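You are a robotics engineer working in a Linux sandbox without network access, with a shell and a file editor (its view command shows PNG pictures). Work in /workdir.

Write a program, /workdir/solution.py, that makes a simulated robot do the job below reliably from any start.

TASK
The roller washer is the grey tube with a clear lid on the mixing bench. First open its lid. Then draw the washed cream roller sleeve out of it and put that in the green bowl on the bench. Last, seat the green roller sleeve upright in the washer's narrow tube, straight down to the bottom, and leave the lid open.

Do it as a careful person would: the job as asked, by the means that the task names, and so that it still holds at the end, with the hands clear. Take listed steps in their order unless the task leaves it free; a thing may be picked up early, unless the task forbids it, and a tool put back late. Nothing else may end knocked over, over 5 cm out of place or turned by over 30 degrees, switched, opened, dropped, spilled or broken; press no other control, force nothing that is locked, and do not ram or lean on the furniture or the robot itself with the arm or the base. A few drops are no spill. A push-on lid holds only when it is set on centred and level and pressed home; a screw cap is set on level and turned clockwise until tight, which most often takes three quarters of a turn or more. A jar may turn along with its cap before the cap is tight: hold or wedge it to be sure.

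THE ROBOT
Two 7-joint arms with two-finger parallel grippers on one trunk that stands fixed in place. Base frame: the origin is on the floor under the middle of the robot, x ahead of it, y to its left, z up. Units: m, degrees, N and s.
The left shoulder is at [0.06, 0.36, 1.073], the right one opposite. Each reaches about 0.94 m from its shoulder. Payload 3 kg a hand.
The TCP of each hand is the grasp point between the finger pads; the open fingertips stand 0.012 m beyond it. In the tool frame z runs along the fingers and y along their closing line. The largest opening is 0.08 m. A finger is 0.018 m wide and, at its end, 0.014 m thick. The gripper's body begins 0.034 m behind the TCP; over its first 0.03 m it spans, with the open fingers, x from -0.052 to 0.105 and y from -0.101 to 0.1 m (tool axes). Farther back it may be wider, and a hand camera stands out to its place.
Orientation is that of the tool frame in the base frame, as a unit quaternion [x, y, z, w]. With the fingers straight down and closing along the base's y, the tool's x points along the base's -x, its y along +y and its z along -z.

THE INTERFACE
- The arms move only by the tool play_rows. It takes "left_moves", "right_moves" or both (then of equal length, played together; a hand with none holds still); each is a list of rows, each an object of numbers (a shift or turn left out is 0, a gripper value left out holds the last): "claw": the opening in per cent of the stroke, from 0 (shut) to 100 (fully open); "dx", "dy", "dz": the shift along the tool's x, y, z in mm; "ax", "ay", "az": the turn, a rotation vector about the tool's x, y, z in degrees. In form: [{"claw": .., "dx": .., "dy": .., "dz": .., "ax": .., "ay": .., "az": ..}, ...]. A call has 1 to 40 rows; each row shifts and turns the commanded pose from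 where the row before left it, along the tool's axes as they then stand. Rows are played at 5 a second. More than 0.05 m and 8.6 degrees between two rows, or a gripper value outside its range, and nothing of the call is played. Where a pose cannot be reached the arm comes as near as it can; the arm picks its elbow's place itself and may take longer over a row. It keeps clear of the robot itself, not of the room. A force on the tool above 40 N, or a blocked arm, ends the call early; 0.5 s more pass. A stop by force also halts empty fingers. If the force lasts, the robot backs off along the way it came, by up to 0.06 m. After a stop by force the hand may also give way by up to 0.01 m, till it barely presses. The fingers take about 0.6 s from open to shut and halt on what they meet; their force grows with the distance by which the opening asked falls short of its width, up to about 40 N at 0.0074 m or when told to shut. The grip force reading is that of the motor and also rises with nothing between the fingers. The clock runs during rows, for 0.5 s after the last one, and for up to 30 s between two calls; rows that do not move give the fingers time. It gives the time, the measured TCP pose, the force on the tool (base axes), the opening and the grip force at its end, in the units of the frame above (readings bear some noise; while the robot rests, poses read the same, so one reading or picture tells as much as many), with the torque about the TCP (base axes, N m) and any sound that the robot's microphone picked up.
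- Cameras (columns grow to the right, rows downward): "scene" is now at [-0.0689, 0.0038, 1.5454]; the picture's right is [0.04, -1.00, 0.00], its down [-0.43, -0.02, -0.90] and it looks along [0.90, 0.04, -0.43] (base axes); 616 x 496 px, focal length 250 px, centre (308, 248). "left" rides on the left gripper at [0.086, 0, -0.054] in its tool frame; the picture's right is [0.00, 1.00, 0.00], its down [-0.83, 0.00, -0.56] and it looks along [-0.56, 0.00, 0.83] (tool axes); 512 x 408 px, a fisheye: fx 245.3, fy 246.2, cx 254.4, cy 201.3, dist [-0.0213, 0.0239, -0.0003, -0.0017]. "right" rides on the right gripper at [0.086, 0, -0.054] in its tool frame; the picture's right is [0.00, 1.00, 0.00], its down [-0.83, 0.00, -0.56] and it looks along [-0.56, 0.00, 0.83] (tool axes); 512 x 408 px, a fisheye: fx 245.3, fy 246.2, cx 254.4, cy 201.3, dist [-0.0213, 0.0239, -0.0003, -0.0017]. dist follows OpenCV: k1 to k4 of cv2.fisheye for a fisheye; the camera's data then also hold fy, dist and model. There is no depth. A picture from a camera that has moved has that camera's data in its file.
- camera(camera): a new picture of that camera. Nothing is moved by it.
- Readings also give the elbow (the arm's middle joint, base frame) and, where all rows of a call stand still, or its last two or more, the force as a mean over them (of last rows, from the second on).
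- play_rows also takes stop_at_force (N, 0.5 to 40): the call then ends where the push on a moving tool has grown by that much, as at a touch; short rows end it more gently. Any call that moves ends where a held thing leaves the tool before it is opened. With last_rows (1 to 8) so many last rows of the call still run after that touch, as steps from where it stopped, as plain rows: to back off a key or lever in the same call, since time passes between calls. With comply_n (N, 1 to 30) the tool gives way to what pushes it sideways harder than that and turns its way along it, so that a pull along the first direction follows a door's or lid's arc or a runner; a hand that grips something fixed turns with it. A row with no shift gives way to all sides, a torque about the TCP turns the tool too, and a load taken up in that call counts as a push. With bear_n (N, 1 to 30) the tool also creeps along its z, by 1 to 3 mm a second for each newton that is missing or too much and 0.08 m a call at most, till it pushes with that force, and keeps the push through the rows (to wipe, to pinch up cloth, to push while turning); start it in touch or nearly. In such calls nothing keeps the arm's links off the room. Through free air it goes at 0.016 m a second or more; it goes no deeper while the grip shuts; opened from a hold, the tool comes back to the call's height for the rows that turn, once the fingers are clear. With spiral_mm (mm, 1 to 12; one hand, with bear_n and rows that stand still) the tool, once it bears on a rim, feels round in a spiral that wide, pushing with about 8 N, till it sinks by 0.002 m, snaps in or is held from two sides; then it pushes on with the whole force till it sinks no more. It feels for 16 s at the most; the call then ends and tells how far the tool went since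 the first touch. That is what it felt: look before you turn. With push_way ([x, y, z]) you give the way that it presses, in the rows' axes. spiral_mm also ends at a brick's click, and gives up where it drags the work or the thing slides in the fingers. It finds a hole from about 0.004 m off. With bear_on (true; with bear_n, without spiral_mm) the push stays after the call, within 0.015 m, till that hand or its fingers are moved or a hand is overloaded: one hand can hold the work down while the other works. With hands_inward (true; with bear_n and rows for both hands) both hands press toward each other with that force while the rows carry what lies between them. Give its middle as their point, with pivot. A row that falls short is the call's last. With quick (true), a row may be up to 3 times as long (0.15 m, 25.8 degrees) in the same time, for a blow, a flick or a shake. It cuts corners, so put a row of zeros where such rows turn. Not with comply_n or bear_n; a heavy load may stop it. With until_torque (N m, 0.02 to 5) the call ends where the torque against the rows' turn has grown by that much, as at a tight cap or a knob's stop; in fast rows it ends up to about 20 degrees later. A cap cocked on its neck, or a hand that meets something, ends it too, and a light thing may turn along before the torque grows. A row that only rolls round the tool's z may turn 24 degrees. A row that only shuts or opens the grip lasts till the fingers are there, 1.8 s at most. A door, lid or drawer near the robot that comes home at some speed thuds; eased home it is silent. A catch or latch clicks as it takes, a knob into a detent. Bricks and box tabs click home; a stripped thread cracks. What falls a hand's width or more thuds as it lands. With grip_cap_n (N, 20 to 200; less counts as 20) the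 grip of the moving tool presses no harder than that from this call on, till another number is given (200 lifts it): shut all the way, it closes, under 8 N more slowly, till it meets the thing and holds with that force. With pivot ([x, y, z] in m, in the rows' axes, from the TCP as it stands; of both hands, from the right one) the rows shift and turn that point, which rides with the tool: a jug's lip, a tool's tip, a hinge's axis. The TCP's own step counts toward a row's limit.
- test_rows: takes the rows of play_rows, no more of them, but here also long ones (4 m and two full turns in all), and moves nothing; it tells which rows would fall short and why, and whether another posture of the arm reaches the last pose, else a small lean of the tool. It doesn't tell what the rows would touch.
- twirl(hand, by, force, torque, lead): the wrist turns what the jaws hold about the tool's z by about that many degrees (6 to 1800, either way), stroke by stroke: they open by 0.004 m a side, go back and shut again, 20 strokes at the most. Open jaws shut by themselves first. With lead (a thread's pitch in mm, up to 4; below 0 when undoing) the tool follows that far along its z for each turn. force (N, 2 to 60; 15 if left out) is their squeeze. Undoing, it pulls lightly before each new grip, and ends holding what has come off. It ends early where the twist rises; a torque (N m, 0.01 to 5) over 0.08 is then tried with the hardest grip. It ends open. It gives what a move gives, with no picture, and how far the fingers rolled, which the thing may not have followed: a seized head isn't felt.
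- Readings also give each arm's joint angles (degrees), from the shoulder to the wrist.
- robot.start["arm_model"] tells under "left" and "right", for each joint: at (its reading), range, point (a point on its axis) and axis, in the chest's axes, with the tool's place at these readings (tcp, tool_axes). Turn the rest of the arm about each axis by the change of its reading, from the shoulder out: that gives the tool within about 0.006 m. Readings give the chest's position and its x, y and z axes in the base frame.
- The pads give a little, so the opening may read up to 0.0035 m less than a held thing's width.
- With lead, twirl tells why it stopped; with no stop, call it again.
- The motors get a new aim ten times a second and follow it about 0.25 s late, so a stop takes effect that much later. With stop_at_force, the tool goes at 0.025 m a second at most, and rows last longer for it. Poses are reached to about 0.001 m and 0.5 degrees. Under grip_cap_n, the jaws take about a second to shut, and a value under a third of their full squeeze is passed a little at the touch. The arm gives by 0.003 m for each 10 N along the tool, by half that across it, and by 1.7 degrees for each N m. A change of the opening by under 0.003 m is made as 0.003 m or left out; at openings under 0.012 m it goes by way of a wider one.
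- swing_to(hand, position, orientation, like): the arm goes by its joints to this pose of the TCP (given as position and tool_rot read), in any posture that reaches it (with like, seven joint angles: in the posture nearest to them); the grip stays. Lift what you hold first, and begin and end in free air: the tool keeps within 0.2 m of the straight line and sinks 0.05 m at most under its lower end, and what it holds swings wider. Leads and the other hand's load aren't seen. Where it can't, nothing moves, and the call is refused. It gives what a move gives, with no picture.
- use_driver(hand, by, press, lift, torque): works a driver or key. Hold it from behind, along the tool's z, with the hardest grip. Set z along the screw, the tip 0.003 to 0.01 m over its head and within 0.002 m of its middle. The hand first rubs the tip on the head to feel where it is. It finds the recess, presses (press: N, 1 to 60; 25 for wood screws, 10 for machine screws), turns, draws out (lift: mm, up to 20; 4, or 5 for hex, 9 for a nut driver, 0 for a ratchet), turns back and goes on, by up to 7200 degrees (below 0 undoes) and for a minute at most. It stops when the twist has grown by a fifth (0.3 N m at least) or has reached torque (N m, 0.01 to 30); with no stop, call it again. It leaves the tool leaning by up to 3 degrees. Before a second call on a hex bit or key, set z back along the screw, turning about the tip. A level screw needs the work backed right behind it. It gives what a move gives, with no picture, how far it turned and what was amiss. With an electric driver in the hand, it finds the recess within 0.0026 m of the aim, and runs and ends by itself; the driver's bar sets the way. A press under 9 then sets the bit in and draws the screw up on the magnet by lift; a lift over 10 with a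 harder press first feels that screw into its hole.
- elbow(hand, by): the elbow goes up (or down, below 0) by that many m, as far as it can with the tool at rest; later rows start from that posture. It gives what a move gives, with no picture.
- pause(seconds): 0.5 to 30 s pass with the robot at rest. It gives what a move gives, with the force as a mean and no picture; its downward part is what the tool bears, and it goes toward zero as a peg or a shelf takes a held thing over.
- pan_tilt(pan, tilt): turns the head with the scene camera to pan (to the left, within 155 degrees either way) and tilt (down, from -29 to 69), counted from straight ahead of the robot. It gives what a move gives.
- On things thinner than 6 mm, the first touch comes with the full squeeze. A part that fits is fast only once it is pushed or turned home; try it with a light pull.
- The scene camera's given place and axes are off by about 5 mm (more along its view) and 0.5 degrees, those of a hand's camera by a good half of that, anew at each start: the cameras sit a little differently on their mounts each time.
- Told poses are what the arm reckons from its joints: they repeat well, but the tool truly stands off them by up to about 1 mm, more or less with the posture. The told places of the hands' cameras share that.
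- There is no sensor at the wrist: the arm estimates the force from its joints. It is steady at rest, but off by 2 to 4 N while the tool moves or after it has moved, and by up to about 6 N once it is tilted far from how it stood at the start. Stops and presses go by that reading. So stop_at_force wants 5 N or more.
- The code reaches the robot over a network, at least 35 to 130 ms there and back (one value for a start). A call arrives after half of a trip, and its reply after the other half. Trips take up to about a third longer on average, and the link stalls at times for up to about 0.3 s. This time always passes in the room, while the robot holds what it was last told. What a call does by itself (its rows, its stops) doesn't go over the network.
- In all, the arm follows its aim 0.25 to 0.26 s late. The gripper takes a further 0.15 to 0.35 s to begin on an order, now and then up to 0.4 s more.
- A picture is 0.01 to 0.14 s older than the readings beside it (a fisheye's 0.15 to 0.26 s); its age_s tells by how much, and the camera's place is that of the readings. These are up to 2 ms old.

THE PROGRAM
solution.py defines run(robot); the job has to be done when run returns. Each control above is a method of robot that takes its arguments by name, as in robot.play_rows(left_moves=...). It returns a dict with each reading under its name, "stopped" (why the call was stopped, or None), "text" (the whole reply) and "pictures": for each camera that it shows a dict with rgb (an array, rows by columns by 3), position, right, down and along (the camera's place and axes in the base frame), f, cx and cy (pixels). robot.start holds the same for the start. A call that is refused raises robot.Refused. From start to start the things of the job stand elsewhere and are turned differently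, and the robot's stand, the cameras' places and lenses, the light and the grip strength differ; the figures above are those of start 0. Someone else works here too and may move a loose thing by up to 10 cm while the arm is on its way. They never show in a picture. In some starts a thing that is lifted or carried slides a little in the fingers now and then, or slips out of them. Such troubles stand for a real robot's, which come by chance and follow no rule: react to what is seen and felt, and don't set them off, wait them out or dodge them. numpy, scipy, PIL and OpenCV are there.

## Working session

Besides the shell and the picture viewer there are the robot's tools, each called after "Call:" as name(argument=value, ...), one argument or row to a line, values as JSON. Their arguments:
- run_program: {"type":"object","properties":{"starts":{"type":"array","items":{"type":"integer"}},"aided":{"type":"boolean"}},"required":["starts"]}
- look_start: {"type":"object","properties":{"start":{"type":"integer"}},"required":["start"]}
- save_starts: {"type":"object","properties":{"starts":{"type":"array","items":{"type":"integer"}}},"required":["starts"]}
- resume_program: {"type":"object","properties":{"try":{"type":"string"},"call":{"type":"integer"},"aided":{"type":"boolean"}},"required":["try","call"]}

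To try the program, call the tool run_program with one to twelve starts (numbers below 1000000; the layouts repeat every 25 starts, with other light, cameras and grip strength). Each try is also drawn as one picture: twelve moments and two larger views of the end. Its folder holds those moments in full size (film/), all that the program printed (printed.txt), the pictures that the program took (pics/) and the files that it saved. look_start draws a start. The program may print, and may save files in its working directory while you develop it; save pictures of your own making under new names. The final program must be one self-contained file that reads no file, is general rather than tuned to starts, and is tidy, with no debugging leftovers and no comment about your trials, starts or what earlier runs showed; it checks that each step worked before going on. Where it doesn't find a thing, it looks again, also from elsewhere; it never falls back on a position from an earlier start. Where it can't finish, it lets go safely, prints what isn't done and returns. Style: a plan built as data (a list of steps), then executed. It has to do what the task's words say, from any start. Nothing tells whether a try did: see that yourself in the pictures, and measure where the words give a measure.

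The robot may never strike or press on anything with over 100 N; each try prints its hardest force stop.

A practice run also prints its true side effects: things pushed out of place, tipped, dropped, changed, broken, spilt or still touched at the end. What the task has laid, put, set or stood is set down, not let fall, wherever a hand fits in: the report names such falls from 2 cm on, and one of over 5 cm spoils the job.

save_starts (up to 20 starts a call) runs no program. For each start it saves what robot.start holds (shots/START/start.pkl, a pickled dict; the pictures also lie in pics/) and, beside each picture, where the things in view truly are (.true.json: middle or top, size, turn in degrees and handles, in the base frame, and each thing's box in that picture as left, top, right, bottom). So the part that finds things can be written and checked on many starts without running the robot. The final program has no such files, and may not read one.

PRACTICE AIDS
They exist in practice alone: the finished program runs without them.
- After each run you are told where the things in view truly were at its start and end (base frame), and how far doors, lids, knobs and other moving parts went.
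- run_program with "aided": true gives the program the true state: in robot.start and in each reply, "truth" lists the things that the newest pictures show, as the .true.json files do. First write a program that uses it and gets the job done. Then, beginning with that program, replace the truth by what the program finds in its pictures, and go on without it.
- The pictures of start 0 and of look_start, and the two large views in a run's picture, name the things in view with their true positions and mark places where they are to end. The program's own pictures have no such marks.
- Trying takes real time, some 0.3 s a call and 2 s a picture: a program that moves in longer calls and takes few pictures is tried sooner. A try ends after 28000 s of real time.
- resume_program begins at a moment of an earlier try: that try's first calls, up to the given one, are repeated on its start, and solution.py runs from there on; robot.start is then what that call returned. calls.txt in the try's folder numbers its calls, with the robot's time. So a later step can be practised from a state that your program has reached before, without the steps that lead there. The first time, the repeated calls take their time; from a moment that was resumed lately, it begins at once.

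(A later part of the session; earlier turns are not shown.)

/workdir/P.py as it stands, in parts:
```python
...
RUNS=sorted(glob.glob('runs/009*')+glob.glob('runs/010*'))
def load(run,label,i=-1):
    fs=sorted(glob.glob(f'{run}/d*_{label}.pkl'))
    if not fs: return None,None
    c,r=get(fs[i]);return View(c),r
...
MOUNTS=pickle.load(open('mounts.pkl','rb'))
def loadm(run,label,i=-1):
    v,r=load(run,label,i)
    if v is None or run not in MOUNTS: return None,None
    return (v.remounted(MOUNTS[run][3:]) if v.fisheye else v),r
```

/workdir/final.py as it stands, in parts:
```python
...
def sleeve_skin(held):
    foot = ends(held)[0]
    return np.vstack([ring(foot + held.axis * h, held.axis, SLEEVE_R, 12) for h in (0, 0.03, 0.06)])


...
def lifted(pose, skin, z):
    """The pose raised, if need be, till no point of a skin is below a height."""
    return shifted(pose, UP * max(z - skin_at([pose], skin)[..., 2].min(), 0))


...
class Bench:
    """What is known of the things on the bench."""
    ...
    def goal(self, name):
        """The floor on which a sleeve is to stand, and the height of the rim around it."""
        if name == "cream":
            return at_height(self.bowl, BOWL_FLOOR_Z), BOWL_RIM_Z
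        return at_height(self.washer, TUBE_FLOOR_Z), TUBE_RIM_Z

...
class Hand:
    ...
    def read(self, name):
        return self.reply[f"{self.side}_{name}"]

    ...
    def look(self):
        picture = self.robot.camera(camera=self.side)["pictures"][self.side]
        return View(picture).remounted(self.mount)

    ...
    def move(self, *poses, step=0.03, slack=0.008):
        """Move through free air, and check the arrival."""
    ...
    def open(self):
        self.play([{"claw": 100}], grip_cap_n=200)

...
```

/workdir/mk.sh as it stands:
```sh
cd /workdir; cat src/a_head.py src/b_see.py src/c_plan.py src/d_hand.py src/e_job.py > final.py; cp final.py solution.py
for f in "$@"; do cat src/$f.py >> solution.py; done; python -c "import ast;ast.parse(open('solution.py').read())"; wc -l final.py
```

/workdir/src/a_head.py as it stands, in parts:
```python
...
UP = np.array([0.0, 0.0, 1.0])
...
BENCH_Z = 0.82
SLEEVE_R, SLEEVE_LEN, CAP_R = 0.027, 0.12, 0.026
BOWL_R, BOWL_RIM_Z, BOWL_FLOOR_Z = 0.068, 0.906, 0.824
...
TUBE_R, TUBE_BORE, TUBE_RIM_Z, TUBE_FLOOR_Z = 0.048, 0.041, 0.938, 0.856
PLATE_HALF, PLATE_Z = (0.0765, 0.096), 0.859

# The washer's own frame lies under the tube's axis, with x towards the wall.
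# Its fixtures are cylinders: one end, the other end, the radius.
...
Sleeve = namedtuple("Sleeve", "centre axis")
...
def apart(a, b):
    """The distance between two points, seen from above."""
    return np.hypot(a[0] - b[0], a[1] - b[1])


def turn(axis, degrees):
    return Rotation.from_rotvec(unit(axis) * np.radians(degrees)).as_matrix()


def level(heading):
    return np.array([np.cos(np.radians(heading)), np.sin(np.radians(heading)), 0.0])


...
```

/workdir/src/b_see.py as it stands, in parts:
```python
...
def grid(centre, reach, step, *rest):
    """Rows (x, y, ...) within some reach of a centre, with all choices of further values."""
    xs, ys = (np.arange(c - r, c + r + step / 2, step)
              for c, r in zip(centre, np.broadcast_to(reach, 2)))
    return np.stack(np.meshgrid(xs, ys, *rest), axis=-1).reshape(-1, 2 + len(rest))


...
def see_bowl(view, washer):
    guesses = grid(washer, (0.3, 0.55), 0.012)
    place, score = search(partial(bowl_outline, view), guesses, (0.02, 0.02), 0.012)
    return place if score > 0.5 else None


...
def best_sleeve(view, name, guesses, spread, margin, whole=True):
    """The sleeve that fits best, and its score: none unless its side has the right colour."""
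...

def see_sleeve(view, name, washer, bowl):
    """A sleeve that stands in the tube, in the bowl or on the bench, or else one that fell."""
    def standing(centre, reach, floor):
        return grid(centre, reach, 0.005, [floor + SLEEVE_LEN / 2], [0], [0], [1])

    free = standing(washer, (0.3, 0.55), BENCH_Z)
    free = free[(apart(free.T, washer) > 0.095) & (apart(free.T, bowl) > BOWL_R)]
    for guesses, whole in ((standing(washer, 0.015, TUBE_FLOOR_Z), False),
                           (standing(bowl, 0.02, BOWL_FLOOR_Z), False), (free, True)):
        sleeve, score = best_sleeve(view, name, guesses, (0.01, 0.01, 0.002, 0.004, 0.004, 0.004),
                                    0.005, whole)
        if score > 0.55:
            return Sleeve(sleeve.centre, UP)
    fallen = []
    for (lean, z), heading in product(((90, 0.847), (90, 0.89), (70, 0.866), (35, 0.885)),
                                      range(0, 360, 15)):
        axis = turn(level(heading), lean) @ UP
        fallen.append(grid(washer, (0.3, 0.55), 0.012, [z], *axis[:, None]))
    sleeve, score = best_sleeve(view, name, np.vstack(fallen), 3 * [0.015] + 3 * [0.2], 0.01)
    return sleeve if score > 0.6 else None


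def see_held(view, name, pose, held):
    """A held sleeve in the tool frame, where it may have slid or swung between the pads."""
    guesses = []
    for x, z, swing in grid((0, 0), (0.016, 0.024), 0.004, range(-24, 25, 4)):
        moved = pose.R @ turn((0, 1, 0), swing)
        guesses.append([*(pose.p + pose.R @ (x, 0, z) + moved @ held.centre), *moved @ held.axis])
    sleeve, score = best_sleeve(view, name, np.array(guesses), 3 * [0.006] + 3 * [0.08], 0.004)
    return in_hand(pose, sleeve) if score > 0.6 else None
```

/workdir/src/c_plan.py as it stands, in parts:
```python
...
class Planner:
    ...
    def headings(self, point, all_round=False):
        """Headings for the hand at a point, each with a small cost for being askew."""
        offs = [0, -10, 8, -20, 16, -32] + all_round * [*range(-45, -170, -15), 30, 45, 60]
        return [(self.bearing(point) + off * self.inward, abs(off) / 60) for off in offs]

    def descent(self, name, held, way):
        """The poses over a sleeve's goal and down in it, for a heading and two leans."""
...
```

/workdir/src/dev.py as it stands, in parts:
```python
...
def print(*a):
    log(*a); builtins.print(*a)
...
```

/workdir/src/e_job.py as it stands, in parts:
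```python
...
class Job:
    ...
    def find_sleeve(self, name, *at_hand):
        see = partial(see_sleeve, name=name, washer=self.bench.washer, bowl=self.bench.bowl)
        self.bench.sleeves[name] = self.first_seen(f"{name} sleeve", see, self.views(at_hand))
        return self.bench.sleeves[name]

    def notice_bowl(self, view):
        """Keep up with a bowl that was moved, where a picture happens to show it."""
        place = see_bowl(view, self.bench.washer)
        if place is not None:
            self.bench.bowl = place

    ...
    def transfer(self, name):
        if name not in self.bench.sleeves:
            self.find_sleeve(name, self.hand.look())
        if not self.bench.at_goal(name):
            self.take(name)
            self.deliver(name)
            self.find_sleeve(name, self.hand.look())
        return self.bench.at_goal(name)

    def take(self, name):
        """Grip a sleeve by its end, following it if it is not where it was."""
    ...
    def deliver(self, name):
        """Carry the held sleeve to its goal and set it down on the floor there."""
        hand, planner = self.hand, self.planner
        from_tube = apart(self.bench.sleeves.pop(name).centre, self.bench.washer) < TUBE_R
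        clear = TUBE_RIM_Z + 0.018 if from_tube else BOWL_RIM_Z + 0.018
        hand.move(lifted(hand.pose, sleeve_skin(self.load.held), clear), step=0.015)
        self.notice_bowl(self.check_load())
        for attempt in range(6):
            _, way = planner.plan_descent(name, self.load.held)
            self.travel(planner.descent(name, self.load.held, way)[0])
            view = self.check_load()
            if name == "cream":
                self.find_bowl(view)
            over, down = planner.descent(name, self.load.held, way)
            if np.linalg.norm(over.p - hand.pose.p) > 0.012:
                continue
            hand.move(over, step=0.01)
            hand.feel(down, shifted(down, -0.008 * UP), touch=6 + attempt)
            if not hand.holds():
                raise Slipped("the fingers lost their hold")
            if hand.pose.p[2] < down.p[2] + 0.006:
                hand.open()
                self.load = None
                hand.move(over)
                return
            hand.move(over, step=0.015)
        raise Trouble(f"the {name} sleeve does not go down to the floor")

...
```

```bash
cd /workdir && python - <<'E'
s=open('src/c_plan.py').read()
s=s.replace('''        offs = [0, -10, 8, -20, 16, -32] + all_round * [*range(-45, -170, -15), 30, 45, 60]
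''','''        offs = [0, -10, 8, -20, 16, -32]
        if all_round:
            offs += [*range(-45, -170, -15), 30, 45, 60]
''')
open('src/c_plan.py','w').write(s)
E
sh mk.sh dev; cut -c1-230 runs/011_start41/log.txt
```

```text
1047 final.py
#1 survey/head_views/park/move 6 t 1.8 [0.42, 0.42, 1.2705] F [0.7, -1.5, 0.2] w 0.08 0.1 J [2, -34, -8, 121, -4, 92, -5] 
#2 survey/head_views/park/move 8 t 4.0 [0.4194, -0.4203, 1.269] F [-1.0, 0.7, -0.8] w 0.08 0.1 J [0, -34, -6, 122, -3, 92, -6] 
#3 survey/head_views 0 t 5.4 [0.4199, -0.4199, 1.2693] F [-1.2, 0.1, -1.0] w 0.08 0.1 J [0, -34, -6, 122, -3, 92, -6] 
#4 pic d01 survey/head_views [er lid [0.824, -0.01, 0.977] -0.0] [sleeve [0.842, -0.005, 0.916] 0] [r bowl [0.721, 0.15, 0.863] 0] [sleeve [0.66, 0.012, 0.88] 0]
    search (array([0.8501, 0.0047, 9.1443]), 0.58)
#5 survey/move 13 t 10.8 [0.7016, -0.0193, 1.1294] F [-1.7, 1.0, -0.6] w 0.08 0.0 J [20, 36, 14, 59, -8, 86, 31] 
#6 _run_code/survey/swing 0 t 12.1 [0.7024, -0.0192, 1.1295] F [-1.6, 0.5, -0.3] w 0.08 0.1 J [31, 28, -3, 73, -1, 72, 19] 
#7 pic d02 _run_code/survey [er lid [0.824, -0.01, 0.977] -0.0] [sleeve [0.842, -0.005, 0.916] 0] [r bowl [0.721, 0.15, 0.863] 0] [sleeve [0.66, 0.012, 0.88] 0]
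#8 _run_code/survey/swing 0 t 17.2 [0.7515, -0.011, 1.1403] F [-2.0, 2.1, 0.0] w 0.08 0.0 J [29, 30, -2, 71, -6, 60, -159] 
#9 pic d03 _run_code/survey [er lid [0.824, -0.01, 0.977] -0.0] [sleeve [0.842, -0.005, 0.916] 0] [r bowl [0.721, 0.15, 0.863] 0] [sleeve [0.66, 0.012, 0.88] 0]
#10 survey/move 3 t 18.6 [0.7611, -0.0099, 1.0546] F [-2.4, 1.8, -0.4] w 0.08 0.0 J [28, 34, -1, 78, -7, 49, -157] 
#11 pic d04 _run_code/survey [er lid [0.824, -0.01, 0.977] -0.0] [sleeve [0.842, -0.005, 0.916] 0] [r bowl [0.721, 0.15, 0.863] 0] [sleeve [0.66, 0.012, 0.88] 0]
    search (array([ 0.8291, -0.006 ,  0.2145]), 0.45)
    measure_washer (array([ 0.8293, -0.0083,  0.0676]), array([ 0.0024, -0.0005, -0.0015, -0.0015, -0.0002,  0.0008]))
    search (array([0.7228, 0.1498]), 0.89)
    search (array([ 0.8409, -0.0014,  0.916 ,  0.    , -0.    ,  1.    ]), 0.12)
    search (array([ 0.7054,  0.1311,  0.8841, -0.    ,  0.    ,  1.    ]), 0.02)
    search (array([0.659 , 0.0134, 0.8798, 0.0002, 0.0002, 1.    ]), 0.59)
    see_sleeve Sleeve(centre=array([0.659 , 0.0134, 0.8798]), axis=array([0., 0., 1.]))
#12 pic d05 _run_code/open_lid [er lid [0.824, -0.01, 0.977] -0.0] [sleeve [0.842, -0.005, 0.916] 0] [r bowl [0.721, 0.15, 0.863] 0] [sleeve [0.66, 0.012, 0.88] 0]
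    search (array([-0.3632]), 0.81)
    route 0.1
#13 open_lid/pull_lid/travel/move 4 t 26.5 [0.7448, -0.0081, 1.0313] F [-2.0, 0.1, -0.1] w 0.08 0.0 J [32, 33, -4, 82, -10, 47, -146] 
#14 open_lid/pull_lid/move 4 t 27.9 [0.7621, -0.0084, 0.9784] F [-1.4, 0.7, 0.1] w 0.08 0.1 J [32, 40, -6, 80, -8, 43, -147] 
#15 open_lid/pull_lid/shut 1 t 30.0 [0.7621, -0.0098, 0.9786] F [-2.9, -2.5, 0.1] w 0.0527 17.8 J [32, 39, -6, 80, -8, 43, -146] 
#16 open_lid/pull_lid 7 t 32.0 [0.7923, -0.0098, 1.0249] F [-1.6, -3.5, -1.2] w 0.0529 18.3 J [30, 44, -5, 66, -8, 53, -149] 
#17 open_lid/pull_lid/open 1 t 33.6 [0.7923, -0.0098, 1.025] F [-1.6, 0.9, -0.1] w 0.0798 0.0 J [30, 44, -5, 66, -8, 53, -149] 
#18 pic d06 _run_code/open_lid [er lid [0.847, -0.01, 1.0] 26.3] [sleeve [0.842, -0.005, 0.916] 0] [r bowl [0.721, 0.15, 0.863] 0] [sleeve [0.66, 0.012, 0.88] 0]
    search (array([24.8062]), 0.88)
#19 open_lid/pull_lid/move 6 t 35.7 [0.7916, -0.0056, 1.0282] F [-2.1, 1.4, -0.5] w 0.0798 0.1 J [37, 37, -13, 83, -18, 29, -137] 
#20 open_lid/pull_lid/move 1 t 36.5 [0.7916, -0.0087, 1.0261] F [-2.6, 1.2, -0.5] w 0.0798 0.0 J [36, 37, -12, 83, -18, 29, -138] 
#21 open_lid/pull_lid/shut 1 t 38.6 [0.7919, -0.0097, 1.0263] F [-2.8, -2.2, -0.4] w 0.0529 17.7 J [36, 37, -12, 83, -18, 29, -138] 
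#22 open_lid/pull_lid 6 t 40.4 [0.8378, -0.0098, 1.0526] F [-3.2, -0.2, -3.8] w 0.0529 18.5 J [32, 45, -9, 66, -15, 38, -144] 
#23 open_lid/pull_lid/open 1 t 42.0 [0.8377, -0.0099, 1.0525] F [-3.3, 2.9, -0.4] w 0.08 0.1 J [32, 45, -9, 66, -15, 38, -144] 
#24 pic d07 _run_code/open_lid [er lid [0.878, -0.01, 1.01] 52.7] [sleeve [0.842, -0.005, 0.916] 0] [r bowl [0.721, 0.15, 0.863] 0] [sleeve [0.66, 0.012, 0.88] 0]
    search (array([53.1886]), 0.89)
#25 open_lid/pull_lid/move 5 t 44.1 [0.8446, -0.0054, 1.0638] F [-3.3, 2.0, 0.5] w 0.08 0.0 J [38, 44, -18, 73, -24, 23, -132] 
#26 open_lid/pull_lid/move 1 t 44.9 [0.8458, -0.0094, 1.0592] F [-3.3, 1.8, -0.2] w 0.08 0.0 J [37, 44, -18, 73, -24, 23, -132] 
#27 open_lid/pull_lid/shut 1 t 47.1 [0.846, -0.0096, 1.0593] F [-3.4, -0.1, 0.1] w 0.0531 18.0 J [37, 44, -18, 73, -24, 23, -132] 
#28 open_lid/pull_lid 6 t 49.0 [0.8946, -0.0095, 1.0624] F [-5.1, -2.2, -1.3] w 0.0531 17.9 J [30, 57, -12, 50, -19, 32, -140] 
#29 open_lid/pull_lid/open 1 t 50.6 [0.8945, -0.0095, 1.0624] F [-3.8, 2.0, -0.2] w 0.08 0.0 J [30, 57, -12, 50, -19, 32, -140] 
#30 pic d08 _run_code/open_lid [er lid [0.908, -0.01, 1.006] 77.0] [sleeve [0.842, -0.005, 0.916] 0] [r bowl [0.721, 0.15, 0.863] 0] [sleeve [0.66, 0.012, 0.88] 0]
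    search (array([77.4636]), 0.79)
#31 open_lid/push_lid/move 3 t 52.2 [0.8291, -0.0082, 1.0838] F [-3.4, 1.0, -0.9] w 0.08 0.0 J [38, 40, -17, 77, -26, 24, -131] 
#32 open_lid/push_lid/move 3 t 54.2 [0.8262, -0.0622, 1.0371] F [-2.9, 1.8, -0.9] w 0.08 0.1 J [18, 37, 4, 86, -16, 18, -162] 
#33 open_lid/push_lid/shut 1 t 56.6 [0.8262, -0.0636, 1.0369] F [-2.8, 2.4, -0.8] w 0.0 23.7 J [18, 36, 4, 86, -16, 18, -162] 
#34 open_lid/push_lid/move 3 t 58.0 [0.8441, -0.0581, 1.0068] F [-1.5, 1.1, -0.6] w 0.0 23.4 J [18, 42, 4, 80, -17, 18, -162] 
#35 open_lid/push_lid 9 stop=12 t 61.0 [0.901, -0.0578, 1.0039] F [-3.7, 2.3, -0.8] w 0.0 23.4 J [16, 56, 6, 57, -15, 28, -167] 
#36 open_lid/push_lid/move 3 t 62.4 [0.8531, -0.0712, 1.0542] F [-2.3, 2.2, -0.9] w 0.0 23.7 J [16, 40, 5, 78, -14, 23, -166] 
#37 open_lid/push_lid/open 1 t 63.8 [0.8533, -0.0711, 1.0541] F [-2.2, 2.1, -0.9] w 0.0798 0.1 J [16, 40, 5, 78, -14, 23, -166] 
#38 pic d09 _run_code/open_lid [er lid [0.947, -0.01, 0.974] 117.5] [sleeve [0.842, -0.005, 0.916] 0] [r bowl [0.721, 0.15, 0.863] 0] [sleeve [0.66, 0.012, 0.88] 0]
    search (array([118.4219]), 0.94)
```

Call:
run_program(
  starts=[0,41,8],
  aided=true,
)

```text
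start 0: the program ran to its end; ended at 126 s after 72 calls; force stops 0; side effects: none; picture: runs/012_start0/film.png
truly, at the start (base frame, m): roller washer lid middle [0.773, -0.21, 0.977], turned to -0.0 degrees (shut 0.0, open 120.0); used roller sleeve middle [0.78, -0.21, 0.916], turned 90.0 degrees; plaster bowl middle [0.802, -0.002, 0.863], turned -97.0 degrees; used roller sleeve middle [0.635, -0.332, 0.88], turned 53.0 degrees; water doser stopcock middle [0.882, 0.03, 1.171], turned to -0.0 degrees (shut 0.0, open 90.0); roller washer water valve middle [0.743, -0.125, 0.917], turned to -0.0 degrees (shut 0.0, open 90.0)
truly, at the end (base frame, m): roller washer lid middle [0.896, -0.21, 0.975], turned to 116.3 degrees (shut 0.0, open 120.0); used roller sleeve middle [0.801, -0.001, 0.884], turned 114.0 degrees; plaster bowl middle [0.802, -0.002, 0.863], turned -97.0 degrees; used roller sleeve middle [0.778, -0.209, 0.916], turned 84.0 degrees; roller washer tube top [0.78, -0.21, 0.856], turned -90.0 degrees; water doser amount dial middle [0.832, 0.265, 1.205], turned to 0.0 degrees (shut 0.0, open 180.0)
truly, parts that move: roller washer lid turns from 0 (shut) to 120 (open) degrees: -0 at the start, -0 to 116.3 on the way, 116.3 at the end; water doser stopcock turns from 0 (shut) to 90 (open) degrees: -0 at the start, -0 to -0 on the way, -0 at the end; roller washer water valve turns from 0 (shut) to 90 (open) degrees: -0 at the start, -0 to -0 on the way, -0 at the end; water doser amount dial turns from 0 (shut) to 180 (open) degrees: 0 at the start, 0 to 0 on the way, 0 at the end; roller washer flow wheel turns from 0 (shut) to 360 (open) degrees: 0 at the start, 0 to 0 on the way, 0 at the end
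Done: the cream sleeve is in the bowl, the green one in the tube, the lid open.

start 41: the program ran to its end; ended at 129 s after 72 calls; force stops 0; side effects: none; picture: runs/012_start41/film.png
truly, at the start (base frame, m): roller washer lid middle [0.824, -0.01, 0.977], turned to -0.0 degrees (shut 0.0, open 120.0); used roller sleeve middle [0.842, -0.005, 0.916], turned 109.0 degrees; plaster bowl middle [0.721, 0.15, 0.863], turned -84.0 degrees; used roller sleeve middle [0.66, 0.012, 0.88], turned -64.0 degrees; water doser start button middle [0.886, 0.295, 1.22], slid to -0.0 (shut 0.0, open 0.004)
truly, at the end (base frame, m): roller washer lid middle [0.947, -0.01, 0.973], turned to 117.9 degrees (shut 0.0, open 120.0); used roller sleeve middle [0.721, 0.149, 0.884], turned 102.0 degrees; plaster bowl middle [0.721, 0.15, 0.863], turned -84.0 degrees; used roller sleeve middle [0.828, -0.008, 0.916], turned -39.0 degrees; roller washer tube top [0.83, -0.01, 0.856], turned -90.0 degrees
truly, parts that move: roller washer lid turns from 0 (shut) to 120 (open) degrees: -0 at the start, -0 to 117.9 on the way, 117.9 at the end; water doser start button slides from 0 (shut) to 4 (open) mm: -0 at the start, -0 to -0 on the way, -0 at the end; roller washer water valve turns from 0 (shut) to 90 (open) degrees: -0 at the start, -0 to -0 on the way, -0 at the end; water doser stopcock turns from 0 (shut) to 90 (open) degrees: -0 at the start, -0 to -0 on the way, -0 at the end; roller washer flow wheel turns from 0 (shut) to 360 (open) degrees: 0 at the start, 0 to 0 on the way, 0 at the end; water doser amount dial turns from 0 (shut) to 180 (open) degrees: 0 at the start, 0 to 0 on the way, 0 at the end
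Done: the cream sleeve is in the bowl, the green one in the tube, the lid open.

start 8: the program ran to its end; ended at 160 s after 94 calls; force stops 0; side effects: none; picture: runs/012_start8/film.png
truly, at the start (base frame, m): roller washer lid middle [0.773, 0.14, 0.977], turned to -0.0 degrees (shut 0.0, open 120.0); used roller sleeve middle [0.769, 0.146, 0.916], turned 97.0 degrees; plaster bowl middle [0.727, 0.33, 0.863], turned 168.0 degrees; used roller sleeve middle [0.672, 0.139, 0.88], turned -39.0 degrees; water doser stopcock middle [0.882, 0.38, 1.171], turned to -0.0 degrees (shut 0.0, open 90.0); roller washer water valve middle [0.743, 0.225, 0.917], turned to -0.0 degrees (shut 0.0, open 90.0); water doser amount dial middle [0.831, 0.615, 1.205], turned to 0.0 degrees (shut 0.0, open 180.0)
truly, at the end (base frame, m): roller washer lid middle [0.896, 0.14, 0.974], turned to 117.3 degrees (shut 0.0, open 120.0); used roller sleeve middle [0.727, 0.33, 0.884], turned 144.0 degrees; plaster bowl middle [0.727, 0.33, 0.863], turned 168.0 degrees; used roller sleeve middle [0.78, 0.14, 0.916], turned -59.0 degrees; roller washer tube top [0.78, 0.14, 0.856], turned -90.0 degrees; filling spatula middle [0.408, -0.762, 1.208], turned -92.0 degrees; filling spatula middle [0.494, -0.757, 1.208], turned -91.0 degrees
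truly, parts that move: roller washer lid turns from 0 (shut) to 120 (open) degrees: -0 at the start, -0 to 117.3 on the way, 117.3 at the end; water doser stopcock turns from 0 (shut) to 90 (open) degrees: -0 at the start, -0 to -0 on the way, -0 at the end; roller washer water valve turns from 0 (shut) to 90 (open) degrees: -0 at the start, -0 to -0 on the way, -0 at the end; water doser amount dial turns from 0 (shut) to 180 (open) degrees: 0 at the start, 0 to 0 on the way, 0 at the end; roller washer flow wheel turns from 0 (shut) to 360 (open) degrees: 0 at the start, 0 to 0 on the way, 0 at the end
Trouble while trying to put the cream sleeve in the bowl: the fingers lost their hold.
Trouble while trying to seat the green sleeve in the tube: the fingers lost their hold.
Done: the cream sleeve is in the bowl, the green one in the tube, the lid open.
```

```bash
cd /workdir && sed -n '/open_lid\/push_lid\/open/,$p' runs/012_start8/log.txt | cut -c1-200
```

```text
#38 open_lid/push_lid/open 1 t 59.5 [0.8025, 0.1955, 1.056] F [1.3, -2.4, -0.2] w 0.0794 0.1 J [14, 25, -2, 98, -5, 25, -171] 
#39 pic d09 _run_code/open_lid [er lid [0.896, 0.14, 0.974] 117.3] [sleeve [0.769, 0.146, 0.916] 0] [r bowl [0.727, 0.33, 0.863] 0] [sleeve [0.672, 0.139, 0.88] 0]
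    search (array([118.2191]), 0.78)
    plan_grip (array([0.7803, 0.1412, 0.958 ]), array([ 0.3584, -0.1089, -0.9272]), array([ 0.8872, -0.2695,  0.3746]))
    route 0.1
#40 transfer/take/travel/move 5 t 62.5 [0.7794, 0.1412, 1.0179] F [1.5, -1.3, 1.6] w 0.0794 0.1 J [13, 29, 4, 93, -3, 36, -178] 
#41 pic d10 transfer/take/moved_by [er lid [0.896, 0.14, 0.974] 117.3] [sleeve [0.769, 0.146, 0.916] 0] [r bowl [0.727, 0.33, 0.863] 0] [sleeve [0.672, 0.139, 0.88] 0]
    search (array([0.7318, 0.3231]), 0.42)
    search (array([ 0.7687,  0.1479,  0.9148, -0.0001,  0.0002,  1.    ]), 0.9)
    see_sleeve Sleeve(centre=array([0.7687, 0.1479, 0.9148]), axis=array([0., 0., 1.]))
#42 transfer/take/move 1 t 64.3 [0.7697, 0.1486, 1.0159] F [1.0, -2.7, 1.9] w 0.0794 0.0 J [13, 27, 4, 97, -3, 34, -179] 
#43 transfer/take 6 stop=8 t 67.2 [0.7688, 0.1478, 0.9576] F [-0.5, -2.9, 3.3] w 0.0794 0.1 J [14, 31, 2, 99, -3, 28, -178] 
#44 transfer/take/shut 1 t 68.8 [0.7688, 0.1478, 0.9577] F [-0.3, -2.6, 2.8] w 0.0532 31.5 J [14, 31, 2, 99, -3, 28, -178] 
#45 transfer/deliver/move 7 t 70.4 [0.7689, 0.1477, 1.0264] F [-2.1, -2.9, 0.0] w 0.0004 0.1 J [14, 26, 4, 96, -3, 36, -178] stopped in row 5 (left hand): the held thing left the tool; the commanded p
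Trouble while trying to put the cream sleeve in the bowl: the fingers lost their hold.
#46 _run_code/let_go/rest 0 t 71.4 [0.7688, 0.1476, 1.0263] F [-2.2, -3.2, -0.3] w 0.0 23.7 J [14, 26, 4, 96, -3, 36, -178] 
#47 let_go/open 1 t 73.0 [0.7688, 0.1476, 1.0263] F [-2.2, -3.2, -0.2] w 0.0792 0.0 J [14, 26, 4, 96, -3, 36, -178] 
#48 let_go 1 t 73.7 [0.7688, 0.1476, 1.0263] F [-2.2, -3.1, -0.1] w 0.0792 0.0 J [14, 26, 4, 96, -3, 36, -178] 
#49 _run_code/let_go/rest 0 t 75.7 [0.7688, 0.1476, 1.0263] F [-2.3, -3.1, -0.2] w 0.0792 0.2 J [14, 26, 4, 96, -3, 36, -178] 
#50 pic d11 _run_code/transfer [er lid [0.896, 0.14, 0.974] 117.3] [sleeve [0.768, 0.145, 0.916] 0] [r bowl [0.727, 0.33, 0.863] 0] [sleeve [0.672, 0.139, 0.88] 0]
    search (array([ 0.7675,  0.1468,  0.9148, -0.    ,  0.0002,  1.    ]), 0.92)
    see_sleeve Sleeve(centre=array([0.7675, 0.1468, 0.9148]), axis=array([0., 0., 1.]))
    plan_grip (array([0.7675, 0.1468, 0.9568]), array([ 0.2478, -0.0747, -0.9659]), array([ 0.9248, -0.2788,  0.2588]))
    route 0.1
#51 transfer/take/travel/move 4 t 80.2 [0.7672, 0.1474, 1.0168] F [-0.3, -0.8, 2.9] w 0.0792 0.0 J [14, 29, 4, 90, -3, 46, -179] 
#52 pic d12 transfer/take/moved_by [er lid [0.896, 0.14, 0.974] 117.3] [sleeve [0.768, 0.145, 0.916] 0] [r bowl [0.727, 0.33, 0.863] 0] [sleeve [0.672, 0.139, 0.88] 0]
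    search (array([0.7243, 0.3299]), 0.3)
    search (array([0.767 , 0.1471, 0.9147, 0.    , 0.0003, 1.    ]), 0.95)
    see_sleeve Sleeve(centre=array([0.767 , 0.1471, 0.9147]), axis=array([0., 0., 1.]))
#53 transfer/take/move 1 t 82.2 [0.7675, 0.1461, 1.0172] F [0.2, -0.9, 3.5] w 0.0792 0.1 J [14, 29, 4, 90, -3, 46, -179] 
#54 transfer/take 7 stop=8 t 85.1 [0.7664, 0.1469, 0.9568] F [-0.7, -2.0, 2.3] w 0.0792 0.2 J [13, 33, 4, 93, -4, 39, -178] 
#55 transfer/take/shut 1 t 86.8 [0.7664, 0.1468, 0.9569] F [-0.7, -2.2, 2.5] w 0.0532 32.0 J [13, 33, 4, 93, -4, 39, -178] 
#56 transfer/deliver/move 7 t 88.7 [0.7664, 0.1477, 1.0582] F [-0.8, -1.7, -1.3] w 0.0532 32.4 J [12, 27, 6, 88, -4, 51, -178] 
#57 pic d13 transfer/deliver/check_load [er lid [0.896, 0.14, 0.974] 117.3] [sleeve [0.768, 0.146, 1.017] 0] [r bowl [0.727, 0.33, 0.863] 0] [sleeve [0.672, 0.139, 0.88] 0]
    search (array([ 0.7683,  0.1481,  1.0161, -0.0083,  0.011 ,  0.9998]), 0.85)
    see_held [2.5 0.  0.8]
    search (array([0.7286, 0.3275]), 0.56)
    plan_descent (np.float64(1.4), 29, ((0, 0), (-8, 0)))
    route 0.5
#58 transfer/deliver/travel/move 17 t 95.1 [0.7279, 0.3269, 1.0232] F [-1.7, -2.3, 0.8] w 0.0532 31.9 J [12, 18, -8, 106, -7, 45, -142] 
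#59 pic d14 transfer/deliver/check_load [er lid [0.896, 0.14, 0.974] 117.3] [sleeve [0.729, 0.326, 0.983] 1] [r bowl [0.727, 0.33, 0.863] 0] [sleeve [0.672, 0.139, 0.88] 0]
    search (array([ 0.7284,  0.3274,  0.981 , -0.0051,  0.0136,  0.9998]), 0.83)
    see_held [-0.9  0.  -0.1]
    search (array([0.7279, 0.3303]), 0.72)
#60 transfer/deliver/move 1 t 97.0 [0.7275, 0.3296, 1.0239] F [-1.0, -3.0, 0.3] w 0.0532 32.1 J [12, 18, -8, 106, -7, 45, -142] 
#61 transfer/deliver 11 stop=6 t 101.9 [0.7395, 0.3375, 0.9273] F [-1.2, -2.3, 1.9] w 0.0532 32.3 J [7, 29, -5, 101, -2, 44, -147] stopped in row 11 (left hand): the force on the tool changed by as mu
#62 transfer/deliver/open 1 t 103.5 [0.7394, 0.3375, 0.9272] F [-1.4, -2.4, 0.7] w 0.0801 0.1 J [7, 29, -5, 101, -2, 44, -147] 
#63 transfer/deliver/move 4 t 104.8 [0.7268, 0.3306, 1.0237] F [0.8, -1.4, 0.5] w 0.0801 0.1 J [10, 17, -7, 106, -8, 44, -142] 
#64 pic d15 _run_code/transfer [er lid [0.896, 0.14, 0.974] 117.3] [sleeve [0.727, 0.33, 0.884] 0] [r bowl [0.727, 0.33, 0.863] 0] [sleeve [0.672, 0.139, 0.88] 0]
    search (array([0.7676, 0.1382, 0.916 , 0.    , 0.0001, 1.    ]), 0.25)
    search (array([ 0.7262,  0.3321,  0.884 ,  0.    , -0.    ,  1.    ]), 0.83)
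    see_sleeve Sleeve(centre=array([0.7262, 0.3321, 0.884 ]), axis=array([0., 0., 1.]))
    plan_grip (array([0.6731, 0.1401, 0.9222]), array([ 0.3746,  0.0018, -0.9272]), array([0.9272, 0.0043, 0.3746]))
    route 0.3
#65 transfer/take/travel/move 9 t 108.7 [0.6714, 0.1399, 0.9818] F [1.3, -2.1, 1.2] w 0.0801 0.1 J [18, 16, 2, 118, -18, 26, -146] 
#66 pic d16 transfer/take/moved_by [er lid [0.896, 0.14, 0.974] 117.3] [sleeve [0.727, 0.33, 0.884] 0] [r bowl [0.727, 0.33, 0.863] 0] [sleeve [0.672, 0.139, 0.88] 0]
    search (array([0.7268, 0.3265]), 0.46)
    search (array([ 0.7703,  0.1245,  0.9161, -0.    , -0.    ,  1.    ]), 0.11)
    search (array([ 0.7254,  0.3266,  0.8838, -0.0001,  0.0001,  1.    ]), 0.38)
    search (array([ 0.6716,  0.1399,  0.8794, -0.0002,  0.0013,  1.    ]), 0.69)
    see_sleeve Sleeve(centre=array([0.6716, 0.1399, 0.8794]), axis=array([0., 0., 1.]))
#67 transfer/take/move 1 t 112.5 [0.6724, 0.1398, 0.9819] F [0.2, -2.6, 1.2] w 0.0801 0.1 J [18, 16, 2, 119, -19, 26, -144] 
#68 transfer/take 7 stop=8 t 115.5 [0.6712, 0.1399, 0.9206] F [-1.6, -2.5, 3.5] w 0.0801 0.1 J [22, 22, -3, 120, -21, 19, -141] 
#69 transfer/take/shut 1 t 117.1 [0.6714, 0.14, 0.9208] F [0.5, -1.8, 1.5] w 0.0532 32.2 J [22, 22, -2, 119, -20, 19, -141] 
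#70 transfer/deliver/move 8 t 119.2 [0.671, 0.1404, 1.026] F [0.5, -2.0, -0.4] w 0.0433 0.0 J [19, 12, 1, 117, -16, 32, -147] stopped in row 8 (left hand): the held thing left the tool; the commanded 
Trouble while trying to seat the green sleeve in the tube: the fingers lost their hold.
#71 _run_code/let_go/rest 0 t 120.3 [0.6709, 0.1402, 1.0262] F [0.5, -1.9, -0.5] w 0.0 21.5 J [19, 12, 1, 117, -16, 32, -147] 
#72 let_go/open 1 t 121.8 [0.6709, 0.1402, 1.0262] F [0.4, -2.0, -0.4] w 0.0801 0.0 J [19, 12, 1, 117, -16, 32, -147] 
#73 let_go 1 t 122.5 [0.6709, 0.1402, 1.0262] F [0.4, -2.1, -0.6] w 0.0801 0.0 J [19, 12, 1, 117, -16, 32, -147] 
#74 _run_code/let_go/rest 0 t 124.6 [0.6709, 0.1402, 1.0262] F [0.6, -2.0, -0.5] w 0.0801 0.0 J [19, 12, 1, 117, -16, 32, -147] 
#75 pic d17 _run_code/transfer [er lid [0.896, 0.14, 0.974] 117.3] [sleeve [0.727, 0.33, 0.884] 0] [r bowl [0.727, 0.33, 0.863] 0] [sleeve [0.67, 0.148, 0.88] 0]
    search (array([ 0.7811,  0.1365,  0.9161, -0.    ,  0.    ,  1.    ]), 0.13)
    search (array([ 0.7262,  0.3286,  0.8842, -0.    ,  0.0001,  1.    ]), 0.5)
    search (array([ 0.6701,  0.1496,  0.8796, -0.0005,  0.0011,  1.    ]), 0.72)
    see_sleeve Sleeve(centre=array([0.6701, 0.1496, 0.8796]), axis=array([0., 0., 1.]))
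    plan_grip (array([0.6701, 0.1496, 0.9216]), array([ 0.3746,  0.0064, -0.9272]), array([0.9271, 0.0157, 0.3746]))
    route 0.0
#76 transfer/take/travel/move 4 t 128.5 [0.6704, 0.1498, 0.9816] F [-0.4, -1.9, 1.9] w 0.0801 0.0 J [19, 15, 1, 120, -18, 26, -146] 
#77 pic d18 transfer/take/moved_by [er lid [0.896, 0.14, 0.974] 117.3] [sleeve [0.727, 0.33, 0.884] 0] [r bowl [0.727, 0.33, 0.863] 0] [sleeve [0.67, 0.148, 0.88] 0]
    search (array([0.7262, 0.3281]), 0.5)
    search (array([0.7654, 0.1316, 0.9159, 0.    , 0.    , 1.    ]), 0.1)
    search (array([ 0.7253,  0.3282,  0.8838, -0.    ,  0.0003,  1.    ]), 0.44)
    search (array([ 0.6703,  0.1498,  0.8795, -0.0003,  0.0011,  1.    ]), 0.72)
    see_sleeve Sleeve(centre=array([0.6703, 0.1498, 0.8795]), axis=array([0., 0., 1.]))
#78 transfer/take/move 1 t 131.2 [0.6703, 0.1497, 0.9817] F [0.1, -1.4, 1.5] w 0.0801 0.1 J [19, 15, 0, 120, -18, 26, -145] 
#79 transfer/take 7 stop=8 t 134.1 [0.6706, 0.1502, 0.9211] F [-1.2, -1.7, 3.6] w 0.0801 0.1 J [20, 21, -1, 120, -22, 19, -141] 
#80 transfer/take/shut 1 t 135.8 [0.6704, 0.1497, 0.9214] F [-0.4, -1.4, 5.3] w 0.0532 32.2 J [20, 21, -2, 120, -22, 19, -140] 
#81 transfer/deliver/move 7 t 137.7 [0.6708, 0.1504, 1.0257] F [0.5, -1.9, -2.9] w 0.0532 32.1 J [17, 11, 3, 118, -16, 31, -147] 
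#82 pic d19 transfer/deliver/check_load [er lid [0.896, 0.14, 0.974] 117.3] [sleeve [0.727, 0.33, 0.884] 0] [r bowl [0.727, 0.33, 0.863] 0] [sleeve [0.67, 0.149, 0.984] 1]
    search (array([ 0.6697,  0.151 ,  0.9822, -0.0022,  0.0111,  0.9999]), 0.87)
    see_held [-1.7  0.   1. ]
    search (array([0.7264, 0.3245]), 0.48)
    plan_descent (np.float64(0.2), -17, ((0, 0), (0, 0)))
    route 0.2
#83 transfer/deliver/travel/move 9 t 141.9 [0.7815, 0.1403, 1.0576] F [-0.9, -2.8, 0.6] w 0.0532 32.3 J [10, 27, 9, 91, -6, 40, -177] 
#84 pic d20 transfer/deliver/check_load [er lid [0.896, 0.14, 0.974] 117.3] [sleeve [0.727, 0.33, 0.884] 0] [r bowl [0.727, 0.33, 0.863] 0] [sleeve [0.781, 0.139, 1.016] 1]
    search (array([ 0.7814,  0.1411,  1.0142, -0.0076,  0.0183,  0.9997]), 0.81)
    see_held [1.1 0.  0.3]
#85 transfer/deliver/move 1 t 143.5 [0.7806, 0.1413, 1.0572] F [1.3, -2.0, 0.6] w 0.0532 32.1 J [10, 27, 9, 90, -6, 42, -177] 
#86 transfer/deliver 11 stop=6 t 148.5 [0.7821, 0.1412, 0.9578] F [0.9, -0.6, 2.5] w 0.0532 31.7 J [11, 34, 6, 94, -7, 30, -176] stopped in row 11 (left hand): the force on the tool changed by as much
#87 transfer/deliver/open 1 t 149.6 [0.7821, 0.1412, 0.9577] F [1.0, -0.6, 2.3] w 0.0801 0.0 J [11, 34, 6, 94, -7, 30, -176] 
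#88 transfer/deliver/move 4 t 150.9 [0.7808, 0.1412, 1.0565] F [0.5, -1.8, 0.4] w 0.0801 0.1 J [10, 27, 9, 90, -6, 42, -177] 
#89 pic d21 _run_code/transfer [er lid [0.896, 0.14, 0.974] 117.3] [sleeve [0.727, 0.33, 0.884] 0] [r bowl [0.727, 0.33, 0.863] 0] [sleeve [0.78, 0.14, 0.916] 0]
    search (array([ 0.7796,  0.1426,  0.915 , -0.0002,  0.    ,  1.    ]), 0.83)
    see_sleeve Sleeve(centre=array([0.7796, 0.1426, 0.915 ]), axis=array([0., 0., 1.]))
    route 0.2
#90 find_lid/views/travel/move 5 t 153.8 [0.7401, 0.1411, 1.141] F [2.2, -1.1, -1.6] w 0.0801 0.2 J [16, 11, 2, 108, -20, 22, -152] 
#91 pic d22 withdraw/find_lid/views [er lid [0.896, 0.14, 0.974] 117.3] [sleeve [0.727, 0.33, 0.884] 0] [r bowl [0.727, 0.33, 0.863] 0] [sleeve [0.78, 0.14, 0.916] 0]
    search (array([116.9915]), 0.78)
    route 0.2
#92 withdraw/park/travel/move 6 t 156.2 [0.6203, 0.1415, 1.1409] F [0.5, -2.2, 1.3] w 0.0801 0.1 J [16, -3, 6, 118, -5, 46, -164] 
#93 withdraw/park/move 13 t 159.3 [0.4204, 0.4206, 1.2708] F [-1.2, -1.5, 0.8] w 0.0801 0.0 J [5, -41, -9, 128, -9, 82, -162] 
#94 withdraw/park/move 1 t 160.0 [0.42, -0.4199, 1.2705] F [0.2, 0.2, -1.1] w 0.0801 0.0 J [12, -35, -15, 121, -8, 93, 0] 
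Done: the cream sleeve is in the bowl, the green one in the tube, the lid open.
```

View /workdir/runs/012_start8/film.png

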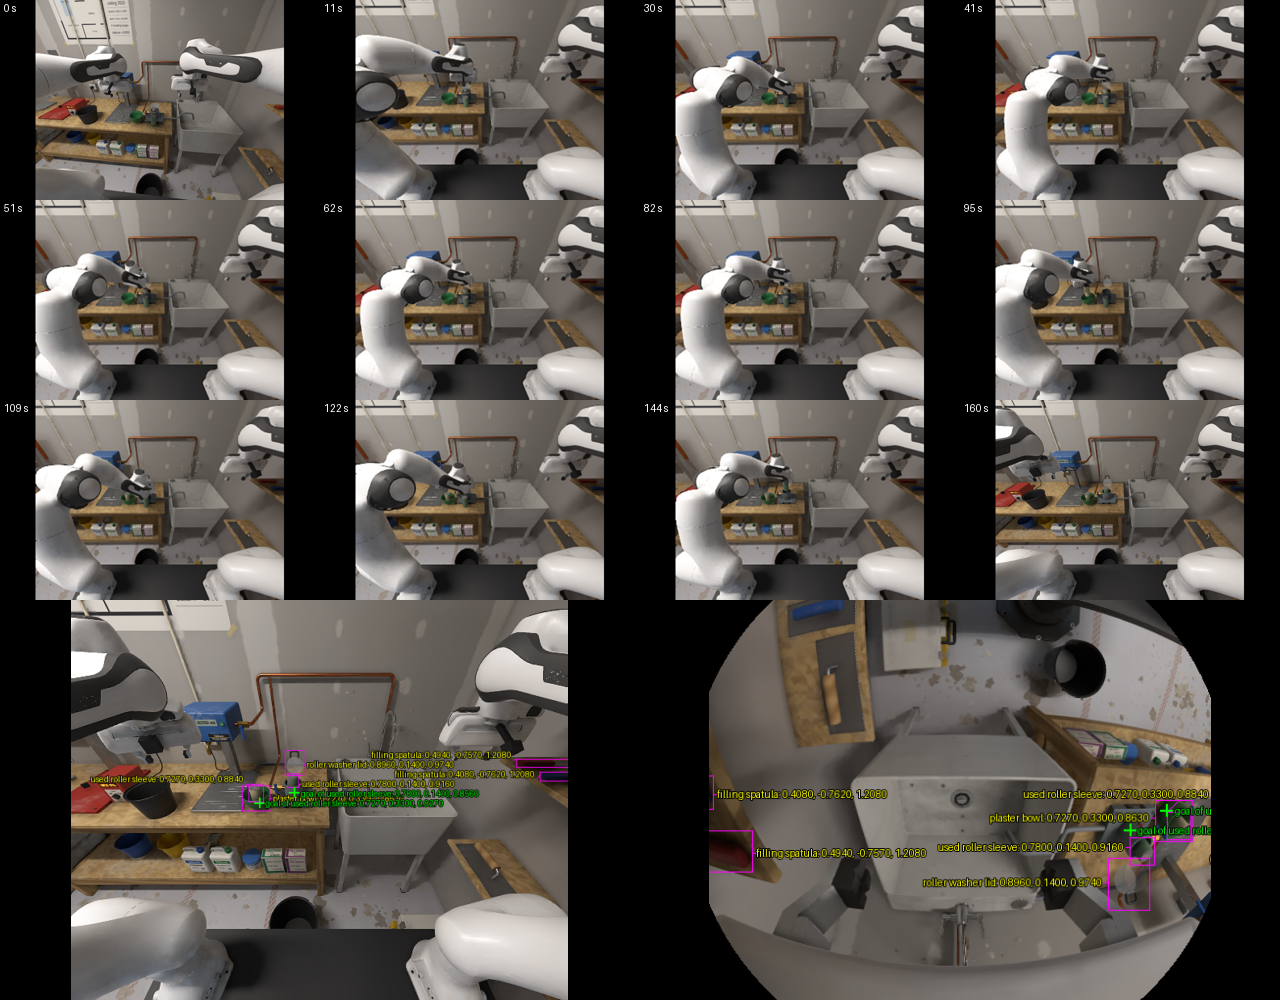

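```bash
cd /workdir && python - <<'E'
s=open('src/b_see.py').read()
a=s.index('def see_sleeve');b=s.index('def see_held')
s=s[:a]+'''def see_sleeve(view, name, bench):
    """A sleeve that stands in the tube, in the bowl or on the bench, or else one that fell."""
    others = [sleeve.centre for other, sleeve in bench.sleeves.items() if other != name]

    def away(guesses, *places):
        for place, distance in [*places, *((centre, 0.045) for centre in others)]:
            guesses = guesses[apart(guesses.T, place) > distance]
        return guesses

    def standing(centre, reach, floor):
        return grid(centre, reach, 0.005, [floor + SLEEVE_LEN / 2], [0], [0], [1])

    homes = [(away(standing(bench.washer, 0.015, TUBE_FLOOR_Z)), False),
             (away(standing(bench.bowl, 0.02, BOWL_FLOOR_Z)), False),
             (away(standing(bench.washer, SURROUNDINGS, BENCH_Z),
                   (bench.washer, 0.095), (bench.bowl, BOWL_R)), True)]
    for guesses, whole in homes:
        if len(guesses) > 20:
            sleeve, score = best_sleeve(view, name, guesses, [0.01, 0.01, 0.002] + 3 * [0.004],
                                        0.005, whole)
            if score > 0.55:
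                return Sleeve(sleeve.centre, UP)
    fallen = [grid(bench.washer, SURROUNDINGS, 0.012, [z], *(turn(level(way), lean) @ UP)[:, None])
              for lean, z in ((90, 0.847), (90, 0.89), (70, 0.866), (35, 0.885))
              for way in range(0, 360, 15)]
    sleeve, score = best_sleeve(view, name, away(np.vstack(fallen)), 3 * [0.015] + 3 * [0.2], 0.01)
    return sleeve if score > 0.6 else None


'''+s[b:]
s=s.replace("grid(washer, (0.3, 0.55), 0.012)","grid(washer, SURROUNDINGS, 0.012)")
open('src/b_see.py','w').write(s)
s=open('src/a_head.py').read()
s=s.replace('''PLATE_HALF, PLATE_Z = (0.0765, 0.096), 0.859
''','''PLATE_HALF, PLATE_Z = (0.0765, 0.096), 0.859
SURROUNDINGS = (0.3, 0.55)          # how far from the washer the loose things are sought
''')
open('src/a_head.py','w').write(s)
s=open('src/e_job.py').read()
s=s.replace("see = partial(see_sleeve, name=name, washer=self.bench.washer, bowl=self.bench.bowl)","see = partial(see_sleeve, name=name, bench=self.bench)")
s=s.replace('''            self.deliver(name)
            self.find_sleeve(name, self.hand.look())
''','''            self.deliver(name)
            view = self.hand.look()
            self.notice_bowl(view)
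            self.find_sleeve(name, view)
''')
s=s.replace('''        clear = TUBE_RIM_Z + 0.018 if from_tube else BOWL_RIM_Z + 0.018
        hand.move(lifted(hand.pose, sleeve_skin(self.load.held), clear), step=0.015)
''','''        rim = TUBE_RIM_Z if from_tube else self.bench.goal(name)[1]
        hand.move(lifted(hand.pose, sleeve_skin(self.load.held), rim + 0.018), step=0.015)
''')
open('src/e_job.py','w').write(s)
E
cat > q5.py <<'E'
import P,sys
from P import *
S=[];inner=P.best_sleeve
def spy(*a,**k):
    r=inner(*a,**k);S.append(round(r[1],2));return r
P.best_sleeve=spy
for name,label in (('cream','creamat'),('green','greenat')):
    for run in RUNS:
        v,r=loadm(run,label)
        if v is None or run[-2:]=='29': continue
        b=Bench(MOUNTS[run][:3]);b.bowl=np.array(r['T']['plaster bowl']['centre'][:2]);b.sleeves={n:Sleeve(np.array(r['T'][n]['centre']),UP) for n in ('cream','green') if n in r['T']}
        S.clear();s=see_sleeve(v,name,b);print(label,run[-2:],S,s and (s.centre-b.sleeves[name].centre)*1000)
E
python q5.py; sh mk.sh dev
```

```text
creamat 25 [np.float64(0.77)] [ 2.1 -0.1  0.2]
creamat 26 [np.float64(0.82)] [ 0.5 -1.8  1.1]
creamat 27 [np.float64(0.78)] [2.8 1.4 0.9]
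creamat 28 [np.float64(0.72)] [ 0.7 -1.1  1. ]
creamat 30 [np.float64(0.81)] [ 1.8  1.1 -0. ]
creamat 32 [np.float64(0.73)] [0.8 1.9 0.3]
creamat 34 [np.float64(0.75)] [-1.  -0.2 -1.2]
creamat 36 [np.float64(0.8)] [-0.4 -1.  -0.3]
creamat 37 [np.float64(0.86)] [1.9 0.2 1.4]
creamat 38 [np.float64(0.87)] [ 1.  -1.8  2. ]
creamat 39 [np.float64(0.79)] [ 0.3 -0.   0.4]
creamat 31 [np.float64(0.8)] [ 1.9 -0.8  0.7]
creamat 40 [np.float64(0.77)] [1.9 0.9 2.1]
creamat 42 [np.float64(0.79)] [ 0.4 -0.7 -0.9]
creamat 43 [np.float64(0.79)] [0.8 3.  0.5]
creamat 44 [np.float64(0.78)] [ 0.4  0.3 -0.7]
creamat 45 [np.float64(0.82)] [ 1.1 -0.5 -0.2]
creamat 46 [np.float64(0.82)] [0.8 0.7 0.8]
creamat 47 [np.float64(0.8)] [ 0.5 -0.2  1.3]
creamat 48 [np.float64(0.81)] [ 1.1 -1.1  0.1]
creamat 49 [np.float64(0.79)] [-0.2  1.8  0.8]
greenat 25 [np.float64(0.0), np.float64(0.72)] [ 2.9 -0.2  1.2]
greenat 26 [np.float64(0.0), np.float64(0.75)] [ 1.1 -1.6  0.6]
greenat 27 [np.float64(0.0), np.float64(0.74)] [2.9 1.4 1. ]
greenat 28 [np.float64(0.0), np.float64(0.77)] [ 0.3 -1.   1.2]
greenat 30 [np.float64(0.0), np.float64(0.8)] [2.1 0.5 0.9]
greenat 32 [np.float64(0.0), np.float64(0.75)] [1.3 1.3 1. ]
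greenat 34 [np.float64(0.0), np.float64(0.77)] [ 0.9 -0.7  0.2]
greenat 36 [np.float64(0.0), np.float64(0.8)] [ 0.  -1.   0.1]
greenat 37 [np.float64(0.0), np.float64(0.81)] [2.6 0.2 1.1]
greenat 38 [np.float64(0.0), np.float64(0.8)] [ 0.8 -1.7  1.4]
greenat 39 [np.float64(0.0), np.float64(0.74)] [ 0.  -0.3 -0.2]
greenat 31 [np.float64(0.0), np.float64(0.74)] [ 1.9 -0.3  1. ]
greenat 40 [np.float64(0.0), np.float64(0.65)] [1.6 1.2 1.7]
greenat 42 [np.float64(0.0), np.float64(0.79)] [ 0.7 -0.1 -0.9]
greenat 43 [np.float64(0.0), np.float64(0.78)] [1.2 2.5 0.7]
greenat 44 [np.float64(0.0), np.float64(0.79)] [ 0.8  0.5 -0.5]
greenat 45 [np.float64(0.0), np.float64(0.68)] [ 1.4 -0.4  0.4]
greenat 46 [np.float64(0.0), np.float64(0.74)] [0.8 0.7 0.9]
greenat 47 [np.float64(0.0), np.float64(0.86)] [ 0.3 -0.1  1.1]
greenat 48 [np.float64(0.0), np.float64(0.78)] [ 1.8 -0.   0.5]
greenat 49 [np.float64(0.0), np.float64(0.76)] [-0.7  2.2  1.5]
1057 final.py
```

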